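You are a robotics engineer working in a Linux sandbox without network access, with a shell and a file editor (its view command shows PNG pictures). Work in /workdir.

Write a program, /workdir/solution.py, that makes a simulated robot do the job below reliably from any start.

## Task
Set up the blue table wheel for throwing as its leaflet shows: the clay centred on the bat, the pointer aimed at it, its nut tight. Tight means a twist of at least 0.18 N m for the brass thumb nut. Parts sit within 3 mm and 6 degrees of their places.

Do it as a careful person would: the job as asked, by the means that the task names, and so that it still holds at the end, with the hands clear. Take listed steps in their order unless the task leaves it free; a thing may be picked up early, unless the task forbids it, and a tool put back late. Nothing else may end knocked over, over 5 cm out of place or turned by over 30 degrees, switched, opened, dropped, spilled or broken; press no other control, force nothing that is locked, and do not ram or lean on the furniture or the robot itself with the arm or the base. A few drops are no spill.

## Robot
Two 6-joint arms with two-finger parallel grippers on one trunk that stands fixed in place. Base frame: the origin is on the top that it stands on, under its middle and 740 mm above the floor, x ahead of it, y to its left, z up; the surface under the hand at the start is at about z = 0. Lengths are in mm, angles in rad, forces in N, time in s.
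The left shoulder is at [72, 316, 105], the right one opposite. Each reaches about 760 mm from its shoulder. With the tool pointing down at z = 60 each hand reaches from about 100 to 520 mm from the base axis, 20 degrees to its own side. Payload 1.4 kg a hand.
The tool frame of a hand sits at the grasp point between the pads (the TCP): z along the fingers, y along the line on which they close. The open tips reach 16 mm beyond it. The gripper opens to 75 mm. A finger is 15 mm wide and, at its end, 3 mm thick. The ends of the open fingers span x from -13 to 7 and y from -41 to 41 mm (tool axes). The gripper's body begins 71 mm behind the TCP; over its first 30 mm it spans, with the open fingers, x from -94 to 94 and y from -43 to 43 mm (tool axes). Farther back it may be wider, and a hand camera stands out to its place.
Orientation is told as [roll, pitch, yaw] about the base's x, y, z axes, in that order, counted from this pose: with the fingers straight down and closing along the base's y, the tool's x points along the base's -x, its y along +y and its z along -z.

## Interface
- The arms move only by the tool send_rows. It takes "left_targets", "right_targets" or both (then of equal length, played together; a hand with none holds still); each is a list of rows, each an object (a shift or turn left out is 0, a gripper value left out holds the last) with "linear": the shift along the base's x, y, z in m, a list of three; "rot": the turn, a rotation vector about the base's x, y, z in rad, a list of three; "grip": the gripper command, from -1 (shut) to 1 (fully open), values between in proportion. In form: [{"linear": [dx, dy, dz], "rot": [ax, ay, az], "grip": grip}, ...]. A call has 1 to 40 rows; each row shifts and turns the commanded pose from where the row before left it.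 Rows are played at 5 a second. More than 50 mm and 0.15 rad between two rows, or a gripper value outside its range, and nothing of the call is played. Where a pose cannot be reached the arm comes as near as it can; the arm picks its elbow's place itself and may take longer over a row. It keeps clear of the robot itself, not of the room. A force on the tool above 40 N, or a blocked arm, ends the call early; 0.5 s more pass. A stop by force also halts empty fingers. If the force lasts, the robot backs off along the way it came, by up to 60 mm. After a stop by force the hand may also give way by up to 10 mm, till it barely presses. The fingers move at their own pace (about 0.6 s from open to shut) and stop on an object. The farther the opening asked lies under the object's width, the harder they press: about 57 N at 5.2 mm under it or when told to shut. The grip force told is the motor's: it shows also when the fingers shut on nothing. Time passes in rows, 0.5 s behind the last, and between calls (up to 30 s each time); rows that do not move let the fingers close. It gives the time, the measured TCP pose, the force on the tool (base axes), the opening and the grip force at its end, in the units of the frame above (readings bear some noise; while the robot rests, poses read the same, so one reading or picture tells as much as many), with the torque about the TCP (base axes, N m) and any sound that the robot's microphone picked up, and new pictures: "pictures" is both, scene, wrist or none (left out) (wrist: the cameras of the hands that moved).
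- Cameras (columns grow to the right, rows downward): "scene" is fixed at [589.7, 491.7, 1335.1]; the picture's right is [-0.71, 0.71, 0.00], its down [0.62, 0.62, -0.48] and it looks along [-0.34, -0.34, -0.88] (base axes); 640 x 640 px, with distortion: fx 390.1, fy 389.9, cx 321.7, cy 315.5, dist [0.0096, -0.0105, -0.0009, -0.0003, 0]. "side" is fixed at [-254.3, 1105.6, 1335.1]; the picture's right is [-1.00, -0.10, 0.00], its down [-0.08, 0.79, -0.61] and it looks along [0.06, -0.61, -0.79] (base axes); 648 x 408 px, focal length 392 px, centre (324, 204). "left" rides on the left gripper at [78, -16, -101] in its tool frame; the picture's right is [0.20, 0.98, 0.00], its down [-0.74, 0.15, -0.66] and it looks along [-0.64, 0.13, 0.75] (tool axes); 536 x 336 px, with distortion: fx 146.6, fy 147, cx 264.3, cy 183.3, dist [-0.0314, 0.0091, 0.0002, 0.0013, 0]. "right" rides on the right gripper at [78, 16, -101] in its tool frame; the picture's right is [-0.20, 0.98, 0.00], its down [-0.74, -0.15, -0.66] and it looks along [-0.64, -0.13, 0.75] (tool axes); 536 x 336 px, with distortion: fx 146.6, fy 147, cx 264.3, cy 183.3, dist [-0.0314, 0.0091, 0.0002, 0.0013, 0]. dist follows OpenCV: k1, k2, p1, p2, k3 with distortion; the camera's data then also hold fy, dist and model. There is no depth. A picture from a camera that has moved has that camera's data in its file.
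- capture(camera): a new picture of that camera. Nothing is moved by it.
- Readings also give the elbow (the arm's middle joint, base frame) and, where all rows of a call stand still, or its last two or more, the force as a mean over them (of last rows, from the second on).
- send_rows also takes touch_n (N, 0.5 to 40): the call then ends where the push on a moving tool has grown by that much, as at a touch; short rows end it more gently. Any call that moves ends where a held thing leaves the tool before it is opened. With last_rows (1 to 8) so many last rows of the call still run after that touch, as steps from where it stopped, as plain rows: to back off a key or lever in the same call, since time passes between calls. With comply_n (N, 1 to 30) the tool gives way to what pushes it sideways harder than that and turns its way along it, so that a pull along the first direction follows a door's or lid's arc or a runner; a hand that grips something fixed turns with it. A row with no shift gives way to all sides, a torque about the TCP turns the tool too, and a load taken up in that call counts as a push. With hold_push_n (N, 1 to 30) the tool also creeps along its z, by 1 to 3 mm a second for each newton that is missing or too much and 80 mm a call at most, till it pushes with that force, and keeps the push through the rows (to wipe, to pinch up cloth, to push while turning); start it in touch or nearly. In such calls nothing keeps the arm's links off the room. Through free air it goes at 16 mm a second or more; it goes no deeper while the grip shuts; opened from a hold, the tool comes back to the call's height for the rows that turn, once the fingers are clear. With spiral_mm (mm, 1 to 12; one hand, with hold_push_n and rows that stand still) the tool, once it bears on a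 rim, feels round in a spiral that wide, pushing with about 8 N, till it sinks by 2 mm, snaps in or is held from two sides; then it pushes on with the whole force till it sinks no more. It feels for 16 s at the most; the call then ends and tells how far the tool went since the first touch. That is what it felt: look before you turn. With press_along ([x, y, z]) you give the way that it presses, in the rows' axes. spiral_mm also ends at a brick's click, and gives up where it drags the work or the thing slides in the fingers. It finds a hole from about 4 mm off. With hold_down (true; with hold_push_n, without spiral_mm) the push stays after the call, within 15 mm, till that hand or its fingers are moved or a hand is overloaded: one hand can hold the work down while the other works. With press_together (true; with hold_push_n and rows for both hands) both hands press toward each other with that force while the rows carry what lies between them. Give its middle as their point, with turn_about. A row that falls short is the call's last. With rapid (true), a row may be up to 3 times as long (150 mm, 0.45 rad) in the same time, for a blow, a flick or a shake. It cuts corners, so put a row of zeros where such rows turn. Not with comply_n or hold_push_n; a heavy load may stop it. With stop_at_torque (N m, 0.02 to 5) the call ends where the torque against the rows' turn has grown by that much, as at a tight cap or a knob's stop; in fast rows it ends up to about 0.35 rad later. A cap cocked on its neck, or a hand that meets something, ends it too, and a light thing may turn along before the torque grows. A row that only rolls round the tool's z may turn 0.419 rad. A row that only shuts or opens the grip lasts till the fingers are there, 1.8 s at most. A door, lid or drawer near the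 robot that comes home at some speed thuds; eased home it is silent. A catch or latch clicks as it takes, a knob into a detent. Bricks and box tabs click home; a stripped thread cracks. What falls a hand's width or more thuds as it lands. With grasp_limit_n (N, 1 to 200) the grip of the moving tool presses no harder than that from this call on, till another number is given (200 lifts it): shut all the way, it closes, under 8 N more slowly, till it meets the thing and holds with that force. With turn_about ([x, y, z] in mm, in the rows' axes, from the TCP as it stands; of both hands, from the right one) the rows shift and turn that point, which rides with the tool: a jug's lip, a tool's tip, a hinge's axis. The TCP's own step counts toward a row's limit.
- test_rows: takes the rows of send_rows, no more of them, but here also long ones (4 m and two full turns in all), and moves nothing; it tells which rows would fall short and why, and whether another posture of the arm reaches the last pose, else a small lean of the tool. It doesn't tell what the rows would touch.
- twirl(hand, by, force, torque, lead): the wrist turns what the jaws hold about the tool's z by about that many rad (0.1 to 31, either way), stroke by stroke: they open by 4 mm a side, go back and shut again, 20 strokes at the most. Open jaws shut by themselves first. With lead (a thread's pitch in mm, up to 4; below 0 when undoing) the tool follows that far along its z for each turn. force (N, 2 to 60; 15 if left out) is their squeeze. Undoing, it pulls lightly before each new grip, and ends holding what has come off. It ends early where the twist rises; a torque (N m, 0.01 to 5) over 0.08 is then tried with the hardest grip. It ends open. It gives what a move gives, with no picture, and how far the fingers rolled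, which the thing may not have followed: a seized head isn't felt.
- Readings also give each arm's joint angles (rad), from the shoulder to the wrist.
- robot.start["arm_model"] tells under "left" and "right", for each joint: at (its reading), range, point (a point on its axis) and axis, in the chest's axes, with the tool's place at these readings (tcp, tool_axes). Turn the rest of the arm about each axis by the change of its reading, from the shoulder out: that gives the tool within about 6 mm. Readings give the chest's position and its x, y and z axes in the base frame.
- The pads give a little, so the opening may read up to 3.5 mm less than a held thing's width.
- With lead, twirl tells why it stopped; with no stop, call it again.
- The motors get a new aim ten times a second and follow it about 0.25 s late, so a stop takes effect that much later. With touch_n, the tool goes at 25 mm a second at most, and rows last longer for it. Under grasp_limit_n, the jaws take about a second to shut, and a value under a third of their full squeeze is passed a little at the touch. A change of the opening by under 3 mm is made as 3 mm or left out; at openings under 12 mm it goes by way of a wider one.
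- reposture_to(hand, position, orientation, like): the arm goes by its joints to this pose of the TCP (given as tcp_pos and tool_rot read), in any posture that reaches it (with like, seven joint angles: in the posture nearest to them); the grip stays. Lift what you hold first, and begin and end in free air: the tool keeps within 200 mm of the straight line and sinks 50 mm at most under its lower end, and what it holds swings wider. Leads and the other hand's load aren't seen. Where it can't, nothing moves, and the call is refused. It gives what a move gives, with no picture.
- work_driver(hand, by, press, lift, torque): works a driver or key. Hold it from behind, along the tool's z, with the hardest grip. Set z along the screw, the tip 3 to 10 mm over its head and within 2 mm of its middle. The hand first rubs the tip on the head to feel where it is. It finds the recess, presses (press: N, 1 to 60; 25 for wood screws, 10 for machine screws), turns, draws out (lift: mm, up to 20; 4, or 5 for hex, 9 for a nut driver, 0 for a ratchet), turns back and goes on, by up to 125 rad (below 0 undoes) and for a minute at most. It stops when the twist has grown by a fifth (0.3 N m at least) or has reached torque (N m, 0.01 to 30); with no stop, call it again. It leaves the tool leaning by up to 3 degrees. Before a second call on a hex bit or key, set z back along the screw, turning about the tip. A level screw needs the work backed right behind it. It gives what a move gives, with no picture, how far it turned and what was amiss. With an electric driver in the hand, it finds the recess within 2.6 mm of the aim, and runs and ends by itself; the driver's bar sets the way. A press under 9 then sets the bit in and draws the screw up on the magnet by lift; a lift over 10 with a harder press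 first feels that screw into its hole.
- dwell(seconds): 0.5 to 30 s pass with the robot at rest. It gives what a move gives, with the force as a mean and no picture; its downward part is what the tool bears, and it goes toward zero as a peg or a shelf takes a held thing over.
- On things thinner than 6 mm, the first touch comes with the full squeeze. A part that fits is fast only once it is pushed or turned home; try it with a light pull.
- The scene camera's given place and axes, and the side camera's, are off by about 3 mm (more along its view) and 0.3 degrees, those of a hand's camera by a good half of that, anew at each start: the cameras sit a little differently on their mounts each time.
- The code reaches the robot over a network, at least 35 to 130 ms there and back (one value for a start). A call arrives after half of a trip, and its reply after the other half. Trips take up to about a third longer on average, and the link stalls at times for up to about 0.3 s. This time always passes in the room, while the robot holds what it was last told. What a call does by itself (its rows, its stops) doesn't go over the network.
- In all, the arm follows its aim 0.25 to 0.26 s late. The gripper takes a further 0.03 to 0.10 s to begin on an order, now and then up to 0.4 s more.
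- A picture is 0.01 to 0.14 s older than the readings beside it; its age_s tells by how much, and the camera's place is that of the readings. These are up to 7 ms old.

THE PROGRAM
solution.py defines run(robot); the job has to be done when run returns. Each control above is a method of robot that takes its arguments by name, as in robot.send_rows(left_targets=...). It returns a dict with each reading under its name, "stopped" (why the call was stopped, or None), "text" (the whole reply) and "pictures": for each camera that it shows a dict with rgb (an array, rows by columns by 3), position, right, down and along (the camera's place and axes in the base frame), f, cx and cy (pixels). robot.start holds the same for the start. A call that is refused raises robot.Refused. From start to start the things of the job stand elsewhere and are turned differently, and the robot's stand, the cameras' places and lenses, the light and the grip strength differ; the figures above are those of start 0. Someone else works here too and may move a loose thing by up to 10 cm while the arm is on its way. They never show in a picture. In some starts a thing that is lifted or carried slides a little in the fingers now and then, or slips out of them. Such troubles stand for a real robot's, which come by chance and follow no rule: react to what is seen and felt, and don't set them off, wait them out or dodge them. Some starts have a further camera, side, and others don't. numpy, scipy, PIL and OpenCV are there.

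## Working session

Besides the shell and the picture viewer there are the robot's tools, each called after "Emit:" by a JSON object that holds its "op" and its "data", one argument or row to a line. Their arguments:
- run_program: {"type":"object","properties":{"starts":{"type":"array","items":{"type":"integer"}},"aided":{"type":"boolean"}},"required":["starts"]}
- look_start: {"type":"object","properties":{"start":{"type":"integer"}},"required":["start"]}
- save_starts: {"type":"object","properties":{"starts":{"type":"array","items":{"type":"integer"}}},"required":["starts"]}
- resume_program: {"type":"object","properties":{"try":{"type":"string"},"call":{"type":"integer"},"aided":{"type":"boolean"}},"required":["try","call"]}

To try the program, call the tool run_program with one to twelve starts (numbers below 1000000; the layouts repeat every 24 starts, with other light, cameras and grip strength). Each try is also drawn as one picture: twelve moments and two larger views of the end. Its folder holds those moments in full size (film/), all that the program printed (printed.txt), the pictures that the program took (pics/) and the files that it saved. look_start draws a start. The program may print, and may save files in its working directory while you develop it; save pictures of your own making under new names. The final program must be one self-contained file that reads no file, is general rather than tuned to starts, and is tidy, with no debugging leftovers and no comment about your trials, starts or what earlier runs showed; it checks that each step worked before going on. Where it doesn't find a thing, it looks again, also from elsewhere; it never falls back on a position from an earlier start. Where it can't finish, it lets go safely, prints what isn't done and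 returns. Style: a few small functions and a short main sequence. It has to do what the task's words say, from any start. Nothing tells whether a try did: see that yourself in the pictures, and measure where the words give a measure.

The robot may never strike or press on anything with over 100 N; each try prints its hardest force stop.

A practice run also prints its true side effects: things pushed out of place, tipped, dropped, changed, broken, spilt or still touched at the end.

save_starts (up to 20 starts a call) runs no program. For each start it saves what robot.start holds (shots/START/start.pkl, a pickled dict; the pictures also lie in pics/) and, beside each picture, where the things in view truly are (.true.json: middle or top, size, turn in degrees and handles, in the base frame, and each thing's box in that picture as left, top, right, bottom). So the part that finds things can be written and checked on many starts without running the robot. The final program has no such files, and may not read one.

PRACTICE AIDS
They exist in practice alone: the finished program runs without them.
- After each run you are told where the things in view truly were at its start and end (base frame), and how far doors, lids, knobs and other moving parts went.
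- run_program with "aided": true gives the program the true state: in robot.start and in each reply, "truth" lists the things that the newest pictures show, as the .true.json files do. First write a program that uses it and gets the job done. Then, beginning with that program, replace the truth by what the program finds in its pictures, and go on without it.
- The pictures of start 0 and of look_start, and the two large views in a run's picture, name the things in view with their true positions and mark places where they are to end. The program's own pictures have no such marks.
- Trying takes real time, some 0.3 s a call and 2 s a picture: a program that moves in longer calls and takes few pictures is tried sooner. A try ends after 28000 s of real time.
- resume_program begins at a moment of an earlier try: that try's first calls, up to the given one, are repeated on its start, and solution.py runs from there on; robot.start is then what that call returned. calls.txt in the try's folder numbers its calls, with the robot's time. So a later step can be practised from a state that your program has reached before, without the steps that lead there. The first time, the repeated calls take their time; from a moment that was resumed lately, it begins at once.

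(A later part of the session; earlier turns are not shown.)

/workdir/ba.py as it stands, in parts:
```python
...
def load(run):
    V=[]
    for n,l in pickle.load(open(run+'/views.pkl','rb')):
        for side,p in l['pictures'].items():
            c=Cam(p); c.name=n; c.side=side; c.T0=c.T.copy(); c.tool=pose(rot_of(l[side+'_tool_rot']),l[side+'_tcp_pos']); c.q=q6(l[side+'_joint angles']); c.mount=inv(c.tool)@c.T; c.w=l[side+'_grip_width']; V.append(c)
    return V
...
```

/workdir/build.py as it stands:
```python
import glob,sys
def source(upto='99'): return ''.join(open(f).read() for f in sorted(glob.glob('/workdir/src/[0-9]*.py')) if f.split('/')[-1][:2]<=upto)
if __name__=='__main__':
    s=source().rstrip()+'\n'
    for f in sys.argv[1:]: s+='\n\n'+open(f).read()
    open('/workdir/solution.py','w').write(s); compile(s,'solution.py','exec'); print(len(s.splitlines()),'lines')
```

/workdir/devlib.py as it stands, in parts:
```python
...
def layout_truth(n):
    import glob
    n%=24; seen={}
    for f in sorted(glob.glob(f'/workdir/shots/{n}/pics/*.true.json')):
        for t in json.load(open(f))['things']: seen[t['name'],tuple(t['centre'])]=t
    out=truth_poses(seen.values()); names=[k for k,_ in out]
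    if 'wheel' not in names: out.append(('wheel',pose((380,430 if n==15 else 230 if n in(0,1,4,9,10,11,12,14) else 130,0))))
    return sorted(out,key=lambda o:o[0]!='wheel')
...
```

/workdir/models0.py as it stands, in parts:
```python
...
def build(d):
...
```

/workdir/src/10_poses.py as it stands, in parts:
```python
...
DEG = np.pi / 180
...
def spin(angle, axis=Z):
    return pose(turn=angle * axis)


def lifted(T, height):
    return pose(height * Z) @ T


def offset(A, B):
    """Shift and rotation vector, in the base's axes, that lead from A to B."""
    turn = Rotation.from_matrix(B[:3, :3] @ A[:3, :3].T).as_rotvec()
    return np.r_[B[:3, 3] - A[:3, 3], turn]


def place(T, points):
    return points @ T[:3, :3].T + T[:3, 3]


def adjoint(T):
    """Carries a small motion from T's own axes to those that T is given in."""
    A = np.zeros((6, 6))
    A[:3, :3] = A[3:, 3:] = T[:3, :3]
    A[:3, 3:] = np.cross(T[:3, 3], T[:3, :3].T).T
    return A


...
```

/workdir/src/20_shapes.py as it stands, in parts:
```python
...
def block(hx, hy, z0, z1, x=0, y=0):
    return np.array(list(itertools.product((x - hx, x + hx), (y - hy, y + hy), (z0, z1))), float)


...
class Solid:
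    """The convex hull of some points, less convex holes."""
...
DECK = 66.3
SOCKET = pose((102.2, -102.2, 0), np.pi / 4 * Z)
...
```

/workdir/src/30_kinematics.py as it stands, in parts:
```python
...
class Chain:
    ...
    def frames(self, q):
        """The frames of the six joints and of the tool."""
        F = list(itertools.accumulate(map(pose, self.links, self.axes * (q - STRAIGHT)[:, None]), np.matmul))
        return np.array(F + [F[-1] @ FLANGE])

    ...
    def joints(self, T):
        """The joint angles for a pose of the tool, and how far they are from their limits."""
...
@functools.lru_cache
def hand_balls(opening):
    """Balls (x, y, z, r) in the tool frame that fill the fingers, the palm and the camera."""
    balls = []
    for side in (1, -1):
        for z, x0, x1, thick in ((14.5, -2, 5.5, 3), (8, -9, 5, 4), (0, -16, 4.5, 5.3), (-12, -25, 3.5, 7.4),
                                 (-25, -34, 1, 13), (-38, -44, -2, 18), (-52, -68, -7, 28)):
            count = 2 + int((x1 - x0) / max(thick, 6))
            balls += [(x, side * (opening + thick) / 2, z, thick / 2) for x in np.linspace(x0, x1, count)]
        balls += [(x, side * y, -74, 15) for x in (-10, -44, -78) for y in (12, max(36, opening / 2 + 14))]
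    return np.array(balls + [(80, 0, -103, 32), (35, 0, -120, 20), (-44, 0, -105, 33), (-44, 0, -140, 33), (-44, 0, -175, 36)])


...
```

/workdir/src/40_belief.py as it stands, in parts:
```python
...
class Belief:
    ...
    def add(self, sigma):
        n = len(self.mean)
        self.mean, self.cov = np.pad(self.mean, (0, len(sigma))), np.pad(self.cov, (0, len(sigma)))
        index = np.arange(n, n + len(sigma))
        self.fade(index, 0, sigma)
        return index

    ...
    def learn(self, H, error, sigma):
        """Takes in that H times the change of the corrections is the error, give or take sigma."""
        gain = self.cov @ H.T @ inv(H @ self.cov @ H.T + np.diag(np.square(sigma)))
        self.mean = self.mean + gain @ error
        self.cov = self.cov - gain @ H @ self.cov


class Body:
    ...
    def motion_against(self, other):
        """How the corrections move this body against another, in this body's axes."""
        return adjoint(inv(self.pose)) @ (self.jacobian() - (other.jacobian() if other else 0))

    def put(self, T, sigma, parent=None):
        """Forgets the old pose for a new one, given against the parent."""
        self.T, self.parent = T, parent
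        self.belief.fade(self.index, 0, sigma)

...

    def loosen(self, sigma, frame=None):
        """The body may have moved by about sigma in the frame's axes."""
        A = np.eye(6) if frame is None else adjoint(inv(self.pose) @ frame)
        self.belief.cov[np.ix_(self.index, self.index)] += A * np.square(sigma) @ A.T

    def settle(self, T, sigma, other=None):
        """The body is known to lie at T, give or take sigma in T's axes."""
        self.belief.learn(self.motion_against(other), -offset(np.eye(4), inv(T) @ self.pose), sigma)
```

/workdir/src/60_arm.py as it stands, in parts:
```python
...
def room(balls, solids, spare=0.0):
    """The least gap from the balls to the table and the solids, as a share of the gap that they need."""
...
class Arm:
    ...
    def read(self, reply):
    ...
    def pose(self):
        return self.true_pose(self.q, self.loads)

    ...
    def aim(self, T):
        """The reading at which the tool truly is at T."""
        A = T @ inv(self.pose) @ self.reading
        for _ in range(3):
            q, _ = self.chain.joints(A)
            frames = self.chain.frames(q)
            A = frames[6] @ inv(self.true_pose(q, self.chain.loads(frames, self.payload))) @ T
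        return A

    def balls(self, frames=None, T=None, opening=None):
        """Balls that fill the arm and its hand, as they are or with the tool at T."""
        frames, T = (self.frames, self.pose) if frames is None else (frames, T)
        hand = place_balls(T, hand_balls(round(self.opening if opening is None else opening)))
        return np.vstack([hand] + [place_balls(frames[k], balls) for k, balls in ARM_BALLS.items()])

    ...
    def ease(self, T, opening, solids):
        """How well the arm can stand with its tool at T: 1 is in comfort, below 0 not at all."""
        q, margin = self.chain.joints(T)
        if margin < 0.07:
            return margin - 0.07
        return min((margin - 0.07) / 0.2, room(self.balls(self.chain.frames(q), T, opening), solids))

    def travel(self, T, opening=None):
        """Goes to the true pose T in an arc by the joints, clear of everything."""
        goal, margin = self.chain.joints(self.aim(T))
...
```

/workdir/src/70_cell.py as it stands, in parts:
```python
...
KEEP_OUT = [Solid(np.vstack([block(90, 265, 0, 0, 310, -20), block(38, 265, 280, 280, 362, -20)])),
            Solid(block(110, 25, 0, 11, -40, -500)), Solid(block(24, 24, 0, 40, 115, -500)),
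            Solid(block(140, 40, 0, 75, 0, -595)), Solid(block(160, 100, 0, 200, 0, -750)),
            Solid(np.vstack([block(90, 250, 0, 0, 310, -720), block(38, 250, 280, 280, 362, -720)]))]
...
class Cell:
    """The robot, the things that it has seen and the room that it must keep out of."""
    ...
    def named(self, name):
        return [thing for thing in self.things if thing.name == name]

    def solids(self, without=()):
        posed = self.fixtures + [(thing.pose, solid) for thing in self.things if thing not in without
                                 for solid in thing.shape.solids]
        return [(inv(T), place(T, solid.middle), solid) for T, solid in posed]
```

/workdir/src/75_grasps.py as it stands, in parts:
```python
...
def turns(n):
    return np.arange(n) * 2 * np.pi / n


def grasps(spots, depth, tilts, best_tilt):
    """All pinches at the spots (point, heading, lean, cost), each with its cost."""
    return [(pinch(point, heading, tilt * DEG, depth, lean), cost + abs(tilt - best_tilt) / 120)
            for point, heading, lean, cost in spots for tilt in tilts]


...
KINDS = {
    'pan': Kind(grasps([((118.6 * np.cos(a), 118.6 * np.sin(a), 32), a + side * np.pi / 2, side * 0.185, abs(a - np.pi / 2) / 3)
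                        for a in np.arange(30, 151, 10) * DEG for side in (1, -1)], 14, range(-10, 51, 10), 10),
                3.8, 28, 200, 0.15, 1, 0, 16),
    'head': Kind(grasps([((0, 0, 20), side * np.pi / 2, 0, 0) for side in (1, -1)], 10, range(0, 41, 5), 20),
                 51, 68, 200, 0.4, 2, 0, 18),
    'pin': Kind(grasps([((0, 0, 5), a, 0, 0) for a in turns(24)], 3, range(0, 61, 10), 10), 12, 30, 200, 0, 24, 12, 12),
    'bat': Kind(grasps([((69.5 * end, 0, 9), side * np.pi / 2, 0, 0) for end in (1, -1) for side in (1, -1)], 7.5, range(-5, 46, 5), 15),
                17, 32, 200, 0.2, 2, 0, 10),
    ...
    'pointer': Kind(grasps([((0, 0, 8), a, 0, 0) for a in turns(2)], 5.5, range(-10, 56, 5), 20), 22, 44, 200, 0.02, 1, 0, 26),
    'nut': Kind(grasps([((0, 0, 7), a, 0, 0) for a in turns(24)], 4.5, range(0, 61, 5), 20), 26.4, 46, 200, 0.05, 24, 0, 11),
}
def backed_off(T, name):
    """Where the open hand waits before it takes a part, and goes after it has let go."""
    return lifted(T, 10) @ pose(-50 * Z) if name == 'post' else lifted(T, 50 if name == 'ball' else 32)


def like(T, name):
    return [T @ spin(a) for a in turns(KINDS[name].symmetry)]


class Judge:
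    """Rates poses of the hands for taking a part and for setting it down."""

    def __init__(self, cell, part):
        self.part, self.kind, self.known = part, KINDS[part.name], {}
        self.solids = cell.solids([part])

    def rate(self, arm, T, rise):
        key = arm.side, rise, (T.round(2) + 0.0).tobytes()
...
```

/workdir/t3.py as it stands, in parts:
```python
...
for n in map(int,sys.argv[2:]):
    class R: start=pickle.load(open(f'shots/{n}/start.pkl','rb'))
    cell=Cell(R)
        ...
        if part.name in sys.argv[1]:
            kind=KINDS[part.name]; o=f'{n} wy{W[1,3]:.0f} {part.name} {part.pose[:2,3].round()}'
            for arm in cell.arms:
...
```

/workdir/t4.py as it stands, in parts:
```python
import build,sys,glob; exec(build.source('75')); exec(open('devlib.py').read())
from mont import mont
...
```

View /workdir/v/l.png

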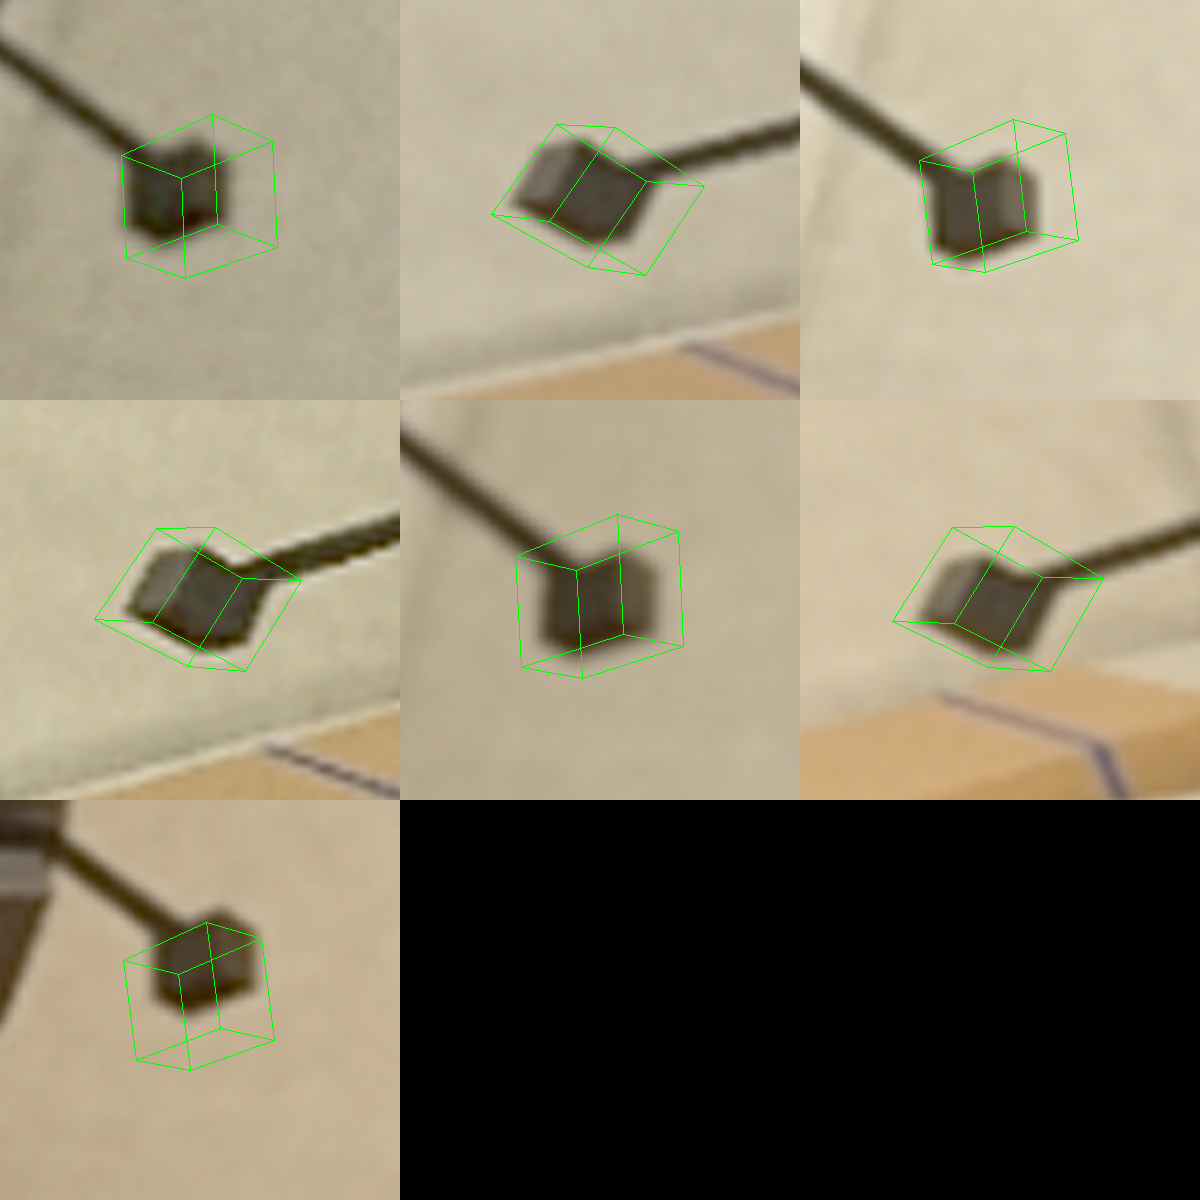

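```bash
cd /workdir/src && python - <<'E'
s=open('30_kinematics.py').read()
s=s.replace("def hand_balls(opening):","def hand_balls(opening, sign):")
s=s.replace("""    return np.array(balls + [(80, 0, -103, 32), (35, 0, -120, 20), (-44, 0, -105, 33), (-44, 0, -140, 33), (-44, 0, -175, 36)])""",
"""    balls += [(x, sign * x / 5, -109, 6) for x in (0, 20, 40, 60)] + [(85.5, sign * 17.6, -109, 16)]
    return np.array(balls + [(-44, 0, -105, 33), (-44, 0, -140, 33), (-44, 0, -175, 36)])""")
open('30_kinematics.py','w').write(s)
s=open('60_arm.py').read()
s=s.replace("round(self.opening if opening is None else opening)))","round(self.opening if opening is None else opening), self.chain.sign))")
s=s.replace("""        q, margin = self.chain.joints(T)
        if margin < 0.07:
            return margin - 0.07
        return min((margin - 0.07) / 0.2, room(self.balls(self.chain.frames(q), T, opening), solids))
""","""        q, margin = self.chain.joints(T)
        if -0.05 < margin < 0.25:
            q, margin = self.chain.joints(self.aim(T))
        if margin < 0.03:
            return margin - 0.03
        return min((margin - 0.03) / 0.15, room(self.balls(self.chain.frames(q), T, opening), solids))
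""")
s=s.replace("""        A = T @ inv(self.pose) @ self.reading
        for _ in range(3):""","""        A = T
        for _ in range(3):""")
open('60_arm.py','w').write(s)
s=open('40_belief.py').read()
a=s.index("    def settle(self")
s=s[:a]+'''    def settle(self, T, sigma, frame, other=None):
        """The body is known to lie at T against the other, give or take sigma in the frame's axes."""
        H = adjoint(inv(frame) @ self.pose) @ self.motion_against(other)
        self.belief.learn(H, offset(np.eye(4), inv(frame) @ T @ inv(self.pose) @ frame), sigma)


'''
s=s.replace('''    def loosen(self, sigma, frame=None):
        """The body may have moved by about sigma in the frame's axes."""
        A = np.eye(6) if frame is None else adjoint(inv(self.pose) @ frame)
''','''    def loosen(self, sigma, frame):
        """The body may have moved by about sigma in the frame's axes."""
        A = adjoint(inv(self.pose) @ frame)
''')
open('40_belief.py','w').write(s)
s=open('75_grasps.py').read()
a=s.index("class Judge:")
s=s[:a]+'''class Hold(NamedTuple):
    merit: float
    arm: Arm
    grasp: np.ndarray
    cost: float


class Planner:
    """Chooses the hand and the grasp for a part."""

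    def __init__(self, cell, part):
        self.cell, self.part, self.kind = cell, part, KINDS[part.name]
        self.solids, self.known = cell.solids([part]), {}

    def ease(self, arm, T, rise):
        key = arm.side, rise, (T.round(2) + 0.0).tobytes()
        if key not in self.known:
            ease = 1.0
            for at in (T, lifted(T, max(rise + 7, 16)), backed_off(T, self.part.name) if self.part.name == 'post' else T):
                if ease > 0:
                    ease = min(ease, arm.ease(at, self.kind.opening, self.solids))
            self.known[key] = ease
        return self.known[key]

    def sift(self, holds, poses, rise):
        """Those of the holds that also serve at one of the poses, best first."""
        rated = [(hold, max(self.ease(hold.arm, T @ hold.grasp, rise) for T in poses)) for hold in holds]
        return sorted([hold._replace(merit=min(hold.merit, ease - hold.cost)) for hold, ease in rated if ease > 0],
                      key=lambda hold: -hold.merit)

    def holds(self, poses, rise):
        return self.sift([Hold(1 - cost, arm, grasp, cost) for grasp, cost in self.kind.grasps for arm in self.cell.arms],
                         poses, rise)

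    def plan(self, seats, spots):
        """(merit, hold, spot): the next hold, and where to put the part down if it can't go to a seat in one."""
        first = self.holds([self.part.pose], self.kind.draw)
        best = max([(hold.merit, hold, None) for hold in self.sift(first, seats, self.kind.sink)[:1]] + [(-9, None, None)],
                   key=lambda way: way[0])
        if best[0] < 0.3 and first:
            last = self.holds(seats, self.kind.sink)
            for spot in filter(self.is_free, spots):
                onward = self.sift(last[:12], [spot], 0)
                hither = onward and onward[0].merit - 0.35 > best[0] and self.sift(first[:30], like(spot, self.part.name), 0)
                if hither and min(hither[0].merit, onward[0].merit) - 0.35 > best[0]:
                    best = min(hither[0].merit, onward[0].merit) - 0.35, hither[0], spot
        return best

    def is_free(self, spot):
        points = place(lifted(spot, 16), self.part.shape.points)
        return room(np.c_[points, np.zeros(len(points))], self.solids, 15) > 0.5


E_END = 0
'''.replace("E_END = 0\n","")
s=s.replace("14, range(-10, 51, 10), 10)","14, range(-10, 51, 10), 15)").replace("10, range(0, 41, 5), 20)","10, range(0, 51, 5), 20)").replace("7.5, range(-5, 46, 5), 15)","7.5, range(-5, 56, 5), 15)")
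s=s.replace("grasps([((0, 0, 7), a, 0, 0) for a in turns(24)], 4.5, range(0, 61, 5), 20)","grasps([((0, 0, 7), a, 0, 0) for a in turns(24)], 4.5, range(10, 56, 5), 25)")
open('75_grasps.py','w').write(s)
E
cd /workdir && cat > t2.py <<'E'
import build,sys; exec(build.source('75')); exec(open('devlib.py').read())
def desc(T):
    z=T[:3,2]; y=T[:3,1]; h=np.degrees(np.arctan2(-y[0],y[1])); return f'h{h:.0f}t{np.degrees(np.arctan2(z@[np.cos(h*DEG),np.sin(h*DEG),0],-z[2])):.0f}'
for n in map(int,sys.argv[1:]) if sys.argv[1:] else range(24):
    class R: start=pickle.load(open(f'shots/{n}/start.pkl','rb'))
    cell=Cell(R)
    for k,T in layout_truth(n): cell.add(k,T,[2,2,.2,.002,.002,.03])
    W=cell.named('wheel')[0].pose; cell.fixtures+=[(W,s) for s in KEEP_OUT]+[(cell.named('bat')[0].pose,Solid(block(42,55,-28,0)))]
    H=lifted(W,94.3); P=W@lifted(SOCKET,70); pans=sorted(cell.named('pan'),key=lambda b:b.pose[1,3]); pins=cell.named('pin')
    jobs=[(pans[0],W@lifted(spin(np.pi/2),DECK)),(pans[1],W@lifted(spin(-np.pi/2),DECK)),(cell.named('head')[0],H)]+[(p,H@pose((0,58*s,20))) for p,s in zip(pins,(1,-1))]+[(cell.named('bat')[0],lifted(H,20)),(cell.named('ball')[0],lifted(H,29))]
    jobs+=[(b,P) for b in cell.named('post')]+[(b,lifted(P,110.3)@spin(np.pi/2)) for b in cell.named('pointer')]+[(b,lifted(P,125)) for b in cell.named('nut')]
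    out=f'{n} wy{W[1,3]:.0f}'; t=time.time(); free=[place(b.pose,b.shape.middle)*[1,1,0] for b in pans+cell.named('head')+cell.named('ball')]
    for part,seat in jobs:
        seats=like(seat,part.name); out+=f' | {part.name[:4]}'
        for leg in range(3):
            spots=[pose(p,a*Z)@pose(-part.shape.middle*[1,1,0]) for p in free for a in turns(24)[:24//KINDS[part.name].symmetry]]
            J=Planner(cell,part); m,hold,spot=J.plan(seats,spots)
            if not hold: out+=' NONE'; break
            out+=f' {hold.arm.side[0]}{m:.2f} {desc(part.pose@hold.grasp)}'
            if spot is None: break
            out+=f' via{spot[:2,3].round()}'; part.put(spot,[1]*6)
        part.put(seat,[1]*6)
    print(out,f'{time.time()-t:.1f}s',flush=True)
E
python t2.py
```

```text
0 wy230 | pan l0.90 h-10t10 | pan l0.67 h45t20 | head l0.82 h-90t20 | pin l0.83 h-92t30 | pin l0.75 h-32t40 | bat l0.90 h-95t15 | ball l0.96 h-86t20 | post r0.81 h-2t50 | poin l0.53 h85t30 via[340. 628.] l0.88 h135t35 | nut l0.79 h-93t50 3.5s
1 wy230 | pan l0.90 h-11t10 | pan l0.67 h46t20 | head l0.82 h-92t20 | pin l0.75 h-75t40 | pin r0.75 h-15t40 | bat l0.90 h-92t15 | ball l0.96 h-119t20 | post r0.81 h15t50 | poin l0.53 h91t20 via[404. 556.] l0.88 h-45t35 | nut NONE 2.9s
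2 wy130 | pan l0.84 h-21t10 | pan l0.73 h40t20 | head l1.00 h-82t20 | pin l0.67 h-83t50 | pin r0.83 h7t30 | bat r0.88 h91t30 | ball l0.79 h-61t40 | post r0.85 h7t45 | poin l0.76 h-90t40 | nut r0.83 h-25t45 2.1s
3 wy130 | pan l0.84 h-20t10 | pan l0.73 h40t20 | head l1.00 h-84t20 | pin l0.75 h-67t40 | pin r0.83 h8t30 | bat r0.88 h90t30 | ball l0.88 h-77t30 | post r0.85 h8t45 | poin l0.28 h-90t15 via[372. 340.] l0.83 h-30t40 | nut r0.83 h21t45 2.9s
4 wy230 | pan l0.90 h-9t10 | pan l0.67 h50t20 | head l0.82 h-87t20 | pin l0.83 h-100t30 | pin l0.75 h-40t40 | bat l0.90 h-90t15 | ball l0.96 h-82t20 | post r0.81 h-10t50 | poin l-0.31 h104t-10 via[339. 406.] l0.44 h-75t35 | nut NONE 3.3s
5 wy130 | pan l0.84 h-21t10 | pan l0.73 h43t20 | head l1.00 h-94t20 | pin l0.75 h-80t40 | pin r0.83 h-5t30 | bat r0.61 h94t10 via[282. -92.] l1.00 h-90t15 | ball l0.96 h-106t20 | post r0.85 h-5t45 | poin NONE | nut NONE 2.8s
6 wy130 | pan l0.84 h-19t10 | pan l0.73 h43t20 | head l1.00 h-91t20 | pin l0.67 h-92t50 | pin r0.83 h-17t30 | bat r0.88 h95t30 | ball l0.88 h-78t30 | post r0.85 h-17t45 | poin l0.48 h58t20 via[387. 461.] l0.83 h-60t40 | nut r0.83 h34t45 2.3s
7 wy130 | pan l0.84 h-24t10 | pan l0.73 h42t20 | head l1.00 h-97t20 | pin l0.67 h-88t50 | pin r0.83 h-28t30 | bat r0.88 h86t30 | ball l0.79 h-87t40 | post r0.85 h-28t45 | poin l0.48 h86t20 via[363. 462.] l0.83 h-60t40 | nut r0.83 h-16t45 2.5s
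8 wy130 | pan l0.84 h-19t10 | pan l0.73 h40t20 | head l1.00 h-80t20 | pin l0.67 h-83t50 | pin r0.83 h-8t30 | bat r0.88 h90t30 | ball l0.88 h-92t30 | post r0.85 h-8t45 | poin l0.24 h85t20 via[402. 460.] l0.83 h-60t40 | nut r0.83 h-32t45 2.7s
9 wy230 | pan l0.90 h-10t10 | pan l0.67 h50t20 | head l0.82 h-89t20 | pin l0.83 h-97t30 | pin l0.75 h-37t40 | bat l0.90 h-95t15 | ball l0.96 h-78t20 | post r0.81 h-7t50 | poin l0.53 h95t20 via[312. 494.] l0.88 h120t35 | nut r-0.38 h72t50 via[290. -19.] l0.92 h-0t35 3.8s
10 wy230 | pan l0.90 h-6t10 | pan l0.67 h53t20 | head l0.82 h-90t20 | pin l0.83 h-88t30 | pin l0.75 h-43t40 | bat l0.90 h-90t15 | ball l0.96 h-87t20 | post r0.81 h-13t50 | poin l0.88 h-68t35 | nut l0.79 h-42t50 2.5s
11 wy230 | pan l0.90 h-8t10 | pan l0.67 h45t20 | head l0.82 h-89t20 | pin l0.83 h-99t30 | pin l0.75 h-39t40 | bat l0.90 h-90t15 | ball l0.96 h-65t20 | post r0.81 h-9t50 | poin l0.37 h67t0 via[354. 400.] l0.83 h-60t40 | nut r0.57 h-22t25 via[317. -14.] l0.92 h-0t35 3.7s
12 wy230 | pan l0.90 h-10t10 | pan l0.67 h50t20 | head l0.82 h-87t20 | pin l0.83 h-106t30 | pin l0.75 h-46t40 | bat l0.90 h-86t15 | ball l0.96 h-86t20 | post r0.81 h-16t50 | poin l-0.50 h-84t0 via[431. 438.] l0.88 h-15t35 | nut r0.48 h15t45 via[274. -15.] l0.92 h-0t35 3.9s
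13 wy130 | pan l0.84 h-16t10 | pan l0.73 h40t20 | head l1.00 h-90t20 | pin l0.67 h-66t50 | pin r0.83 h24t30 | bat r0.32 h90t55 | ball l0.79 h-80t40 | post r0.85 h24t45 | poin NONE | nut r0.83 h40t45 1.9s
14 wy230 | pan l0.90 h-8t10 | pan l0.67 h54t20 | head l0.82 h-98t20 | pin l0.83 h-74t30 | pin l0.75 h-29t40 | bat l0.90 h-90t15 | ball l0.96 h-73t20 | post r0.81 h1t50 | poin l0.53 h65t20 via[416. 568.] l0.88 h-45t35 | nut r0.44 h62t50 via[271.  -5.] l0.92 h-0t35 3.7s
15 wy430 | pan l0.90 h12t20 | pan l0.36 h57t50 | head l1.00 h-92t20 | pin l1.00 h-95t10 | pin l0.83 h-5t30 | bat l1.00 h81t15 | ball l0.96 h-124t20 | post l0.85 h-95t45 | poin l0.28 h86t45 via[272. 660.] l0.83 h150t40 | nut l0.96 h-86t30 3.3s
16 wy130 | pan l0.84 h-16t10 | pan l0.73 h40t20 | head r0.83 h92t40 | pin r0.67 h-73t50 | pin r0.83 h2t30 | bat r0.88 h86t30 | ball l0.96 h-92t20 | post r0.85 h2t45 | poin l-0.09 h-93t40 | nut r0.83 h14t45 2.6s
17 wy130 | pan l0.84 h-18t10 | pan l0.73 h40t20 | head r0.83 h82t40 | pin l0.67 h-78t50 | pin r0.83 h-3t30 | bat r0.88 h90t30 | ball l0.79 h-81t40 | post r0.85 h-3t45 | poin l-0.02 h83t20 via[402. 460.] l0.83 h-60t40 | nut r0.83 h-30t45 2.6s
18 wy130 | pan l0.84 h-22t10 | pan l0.73 h37t20 | head r0.83 h82t40 | pin l0.67 h-81t50 | pin r0.83 h-6t30 | bat r0.88 h90t30 | ball l0.96 h-108t20 | post r0.85 h-6t45 | poin NONE | nut r0.83 h-6t45 2.0s
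19 wy130 | pan l0.84 h-19t10 | pan l0.73 h40t20 | head l1.00 h-80t20 | pin l0.67 h-77t50 | pin r0.83 h-17t30 | bat r0.88 h90t30 | ball l0.88 h-99t30 | post r0.85 h-17t45 | poin l-0.00 h94t20 via[407. 456.] l0.83 h-60t40 | nut NONE 2.5s
20 wy130 | pan l0.84 h-21t10 | pan l0.73 h38t20 | head l1.00 h-78t20 | pin l0.67 h-88t50 | pin r0.83 h2t30 | bat r0.88 h90t30 | ball l0.79 h-76t40 | post r0.85 h2t45 | poin NONE | nut r0.53 h-66t25 via[307. -99.] l0.88 h-0t40 2.9s
21 wy130 | pan l0.84 h-14t10 | pan l0.73 h40t20 | head l1.00 h-87t20 | pin l0.67 h-75t50 | pin r0.83 h-0t30 | bat r0.88 h90t30 | ball l0.79 h-87t40 | post r0.85 h-0t45 | poin l0.83 h-73t40 | nut r0.83 h-30t45 2.1s
22 wy130 | pan l0.84 h-17t10 | pan l0.73 h40t20 | head l1.00 h-78t20 | pin l0.67 h-100t50 | pin r0.83 h-10t30 | bat r0.88 h88t30 | ball l0.79 h-95t40 | post r0.85 h-10t45 | poin l0.48 h-99t10 via[412. 328.] l0.83 h-15t40 | nut r0.83 h-18t45 2.5s
23 wy130 | pan l0.84 h-22t10 | pan l0.73 h41t20 | head r0.83 h96t40 | pin l0.67 h-94t50 | pin r0.83 h-4t30 | bat r0.88 h90t30 | ball l0.96 h-70t20 | post r0.85 h-4t45 | poin l0.05 h89t25 via[391. 466.] l0.83 h-60t40 | nut r0.83 h-50t45 3.0s
```

```bash
cd /workdir && ls && wc -l src/*.py && cat src/10_poses.py src/20_shapes.py
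```

```text
a0.py
ba.py
ba0.pkl
ba1.pkl
ba2.pkl
ba2.py
ba3.py
base0.py
build.py
c0.py
devhook.py
devlib.py
dv.py
ff.py
fz.py
h0.py
k0.py
kfit.py
kin.py
models0.py
mont.py
ortho.py
pics
runs
s1.py
shots
solution.py
src
start0
survey.py
t1.py
t2.py
t3.py
t4.py
tbl.py
v
x1.py
   76 src/10_poses.py
  153 src/20_shapes.py
   75 src/30_kinematics.py
   78 src/40_belief.py
   98 src/50_vision.py
  194 src/60_arm.py
   31 src/70_cell.py
  115 src/75_grasps.py
  820 total
"""Sets up the blue table wheel in the order of its leaflet.

The edges of the parts' models are matched in the hand cameras' pictures. One
Kalman filter gathers from them where each part is and how far each arm truly
lies from its readings. Lengths are in mm, angles in rad, forces in N.
"""
import functools
import itertools
from typing import NamedTuple

import cv2
import numpy as np
from numpy.linalg import inv, norm
from scipy.spatial import ConvexHull
from scipy.spatial.distance import cdist
from scipy.spatial.transform import Rotation

DEG = np.pi / 180
X, Y, Z = np.eye(3)


class Failed(Exception):
    """A step did not work."""


# ---------------------------------------------------------------------- poses

def pose(shift=(0, 0, 0), turn=(0, 0, 0)):
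    T = np.eye(4)
    T[:3, :3] = cv2.Rodrigues(np.array(turn, float))[0]
    T[:3, 3] = shift
    return T


def step(v):
    return pose(v[:3], v[3:])


def spin(angle, axis=Z):
    return pose(turn=angle * axis)


def lifted(T, height):
    return pose(height * Z) @ T


def offset(A, B):
    """Shift and rotation vector, in the base's axes, that lead from A to B."""
    turn = Rotation.from_matrix(B[:3, :3] @ A[:3, :3].T).as_rotvec()
    return np.r_[B[:3, 3] - A[:3, 3], turn]


def place(T, points):
    return points @ T[:3, :3].T + T[:3, 3]


def adjoint(T):
    """Carries a small motion from T's own axes to those that T is given in."""
    A = np.zeros((6, 6))
    A[:3, :3] = A[3:, 3:] = T[:3, :3]
    A[:3, 3:] = np.cross(T[:3, 3], T[:3, :3].T).T
    return A


def unit(v):
    return v / (norm(v, axis=-1, keepdims=True) + 1e-9)


DOWN = spin(np.pi, Y)


def tool(point, heading, tilt, lean=0.0):
    """The tool with its fingers tilted from straight down toward a heading."""
    return pose(point, heading * Z) @ spin(lean, X) @ spin(-tilt, Y) @ DOWN


# --------------------------------------------------------------------- shapes

def lathe(profile, x=0, y=0, sides=24):
    a = np.linspace(0, 2 * np.pi, sides, endpoint=False)
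    return np.array([(x + r * np.cos(t), y + r * np.sin(t), z) for r, z in profile for t in a])


def rod(r, z0, z1, x=0, y=0, sides=24):
    return lathe([(r, z0), (r, z1)], x, y, sides)


def half_lathe(profile, sides):
    return np.array([(r * np.cos(t), r * np.sin(t), z) for r, z in profile
                     for t in np.linspace(1 / r, np.pi - 1 / r, sides + 1)])


def block(hx, hy, z0, z1, x=0, y=0):
    return np.array(list(itertools.product((x - hx, x + hx), (y - hy, y + hy), (z0, z1))), float)


def edge_points(a, b, normals):
    """Rows of a point on the edge, the stretch it stands for and both faces' normals."""
    n = int(norm(b - a) / 2.5) + 1
    return [np.r_[a + (b - a) * (k + 0.5) / n, (b - a) / n, normals] for k in range(n)]


class Solid:
    """The convex hull of some points, less convex holes."""

    def __init__(self, points, *holes):
        hull = ConvexHull(points)
        self.planes = hull.equations[np.unique(hull.equations.round(4) + 0.0, axis=0, return_index=True)[1]]
        self.middle = (points.min(0) + points.max(0)) / 2
        self.radius = norm(points - self.middle, axis=1).max()
        self.holes = [Solid(hole) for hole in holes]
        normal, rows = hull.equations[:, :3], []
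        for i, (corners, neighbours) in enumerate(zip(hull.simplices, hull.neighbors)):
            for k, j in enumerate(neighbours):
                if j > i and normal[i] @ normal[j] < 0.99999:
                    rows += edge_points(*points[np.delete(corners, k)], np.r_[normal[i], normal[j]])
        self.edges = np.array(rows)
        rims = []
        for hole in self.holes:
            E = hole.edges
            rims.append(E[((E[:, 6:9] * E[:, 9:]).sum(1) < 0.8) & (self.depth(E[:, :3]) < 0.1)]
                        * np.repeat([1, -1], 6))
            hole.planes = hole.planes[norm(hole.planes[:, None] - self.planes, axis=2).min(1) > 1e-3]
        E = np.vstack([self.edges] + rims)
        self.edges = E[self.gap(E[:, :3]) < 0.1]

    def depth(self, points):
        return (points @ self.planes[:, :3].T + self.planes[:, 3]).max(1)

    def gap(self, points):
        """At most the distance from each point to the solid; negative inside it."""
        return np.max([self.depth(points)] + [-hole.depth(points) for hole in self.holes], 0)

    def span(self, eye, rays, grow):
        slope = rays @ self.planes[:, :3].T
        slope[np.abs(slope) < 1e-9] = 1e-9
        t = (grow - self.planes[:, 3] - self.planes[:, :3] @ eye) / slope
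        return np.where(slope < 0, t, 0).max(1), np.where(slope > 0, t, 1).min(1)

    def hides(self, eye, points, grow):
        """Which of the points can't be seen from the eye."""
        hidden = crosses(eye, points, self.middle, self.radius + 3)
        if hidden.any():
            rays = points[hidden] - eye
            enter, leave = self.span(eye, rays, grow)
            inside = np.minimum(leave, 1) - np.maximum(enter, 0)
            for hole in self.holes:
                a, b = hole.span(eye, rays, 0.1)
                inside -= (np.minimum(b, leave) - np.maximum(a, enter)).clip(0)
            hidden[hidden] = inside * norm(rays, axis=1) > 0.2
        return hidden


def crosses(eye, points, middle, radius):
    """Which lines from the eye to the points pass through a ball."""
    rays = points - eye
    t = (rays @ (middle - eye) / (rays ** 2).sum(1)).clip(0, 1)
    return norm(eye + rays * t[:, None] - middle, axis=1) < radius


class Shape:
    def __init__(self, *solids, edges=None, grow=-0.05):
        self.solids, self.grow = solids, grow
        self.edges = np.vstack([s.edges for s in solids]) if edges is None else edges
        points = np.vstack([s.edges[:, :3] for s in solids])
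        self.middle = (points.min(0) + points.max(0)) / 2
        self.radius = norm(points - self.middle, axis=1).max()
        self.points = points[np.unique((points / 8).round(), axis=0, return_index=True)[1]]


DECK = 66.3
SOCKET = pose((102.2, -102.2, 0), np.pi / 4 * Z)


def wheel_shape():
    corner = [8 * np.array([np.cos(a) * np.cos(e), np.sin(a) * np.cos(e), np.sin(e)])
              for a, e in itertools.product(np.linspace(0, np.pi / 2, 4), repeat=2)]
    body = np.array([(i * (117 + x), j * (117 + y), h) for i in (1, -1) for j in (1, -1)
                     for x, y, z in corner for h in (DECK - 8 + z, 8 - z)])
    pegs = [Solid(lathe([(4, DECK), (4, 80), (2.5, 82)], i * 55.2, j * 75.6))
            for i in (1, -1) for j in (1, -1)]
    return Shape(Solid(body), *pegs,
                 Solid(lathe([(20, DECK), (20, 81.3), (19, 82.3)], sides=32)), Solid(rod(14, 82.3, 94.3)),
                 Solid(np.vstack([block(6, 10.5, 94.3, 110.5), block(5, 10.5, 94.3, 112)])),
                 Solid(place(SOCKET, block(11.8, 11.8, DECK, 96.3)), place(SOCKET, block(6.5, 6.5, 70, 96.3))))


def pan_shape():
    return Shape(Solid(half_lathe([(114.6, 0), (122, 40)], 48),
                       lathe([(111.3, 3.6), (118.1, 40)], sides=96), rod(24.4, 0, 5)),
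                 Solid(half_lathe([(28.3, 3.6), (28.3, 19.6)], 16), rod(24.4, 3.6, 19.6, sides=32)),
                 *[Solid(rod(8.7, 3.6, 18, i * 75.7, 55.4), rod(4.75, 3.6, 18, i * 75.7, 55.4)) for i in (1, -1)])


def disc(r, z0, z1, finger_hole, finger_x, pin_hole, *holes):
    return Solid(rod(r, z0, z1, sides=96), *holes,
                 *[rod(finger_hole, z0, z1, x=i * finger_x, sides=32) for i in (1, -1)],
                 *[rod(pin_hole, z0, z1, y=i * 58.1, sides=16) for i in (1, -1)])


def finger_shape(side):
    """One finger, its pad in the plane y = 0, with the two edges that stand out in pictures."""
    flip = np.array([1, side, 1])
    levels = [np.array([(x0, 0, z), (7.1, 0, z), (7.1, thick, z), (x0 + slant, thick, z)]) * flip
              for z, x0, thick, slant in ((16, -3.5, 2.6, 0), (-12, -28, 7.4, 8), (-50, -62, 25, 30), (-75, -88, 30, 0))]
    lines = [[(7.0, 3.0, 13), (7.1, 7.4, -12), (7.3, 18.2, -38)],
             [(-7.1, -0.2, 12), (-29.3, 1.0, -12), (-54.3, 2.8, -40)]]
    edges = [row for line in np.array(lines) * flip for a, b in zip(line, line[1:])
             for row in edge_points(a, b, np.zeros(6))]
    return Shape(*[Solid(np.vstack(pair)) for pair in zip(levels, levels[1:])], edges=np.array(edges), grow=1.2)


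SHAPES = {
    'wheel': wheel_shape(),
    'pan': pan_shape(),
    'head': Shape(disc(75, 11.4, 20, 14, 36, 3.5, block(6.5, 11, 11.4, 20)), Solid(rod(20, 0, 11.4))),
    'bat': Shape(disc(78, 0, 9, 13.2, 50.2, 6.85)),
    'rack': Shape(Solid(block(70, 22, 0, 30))),
    'pin': Shape(Solid(lathe([(6, 0), (6, 8.5), (4.5, 10)])), Solid(rod(3, -12, 0, sides=16))),
    'ball': Shape(Solid(lathe([(25.9 * np.cos(e), 21.8 * (1 + np.sin(e))) for e in np.linspace(-1.2, 1.45, 17)], sides=32))),
    'post': Shape(Solid(block(6, 6, 0, 110.3)), Solid(block(4, 4, 110.3, 122.5)), Solid(rod(2.8, 122.5, 136, sides=16))),
    'pointer': Shape(Solid(block(11, 11, 0, 14.8), block(4.5, 4.5, 0, 14.8)), Solid(block(32.3, 6, 0.5, 9.4, x=43.3)),
                     Solid(np.vstack([block(0, 6, 2, 8, x=75.6), block(0, 0.5, 5, 6, x=100)]))),
    'nut': Shape(Solid(rod(13.2, 4, 14.2, sides=32), rod(3.1, 4, 14.2, sides=16)), Solid(rod(7, 0, 4))),
}
FINGERS = {side: finger_shape(side) for side in (1, -1)}
PALM = Shape(Solid(block(50, 75, -200, -62, x=-43)), edges=np.zeros((0, 12)))
```

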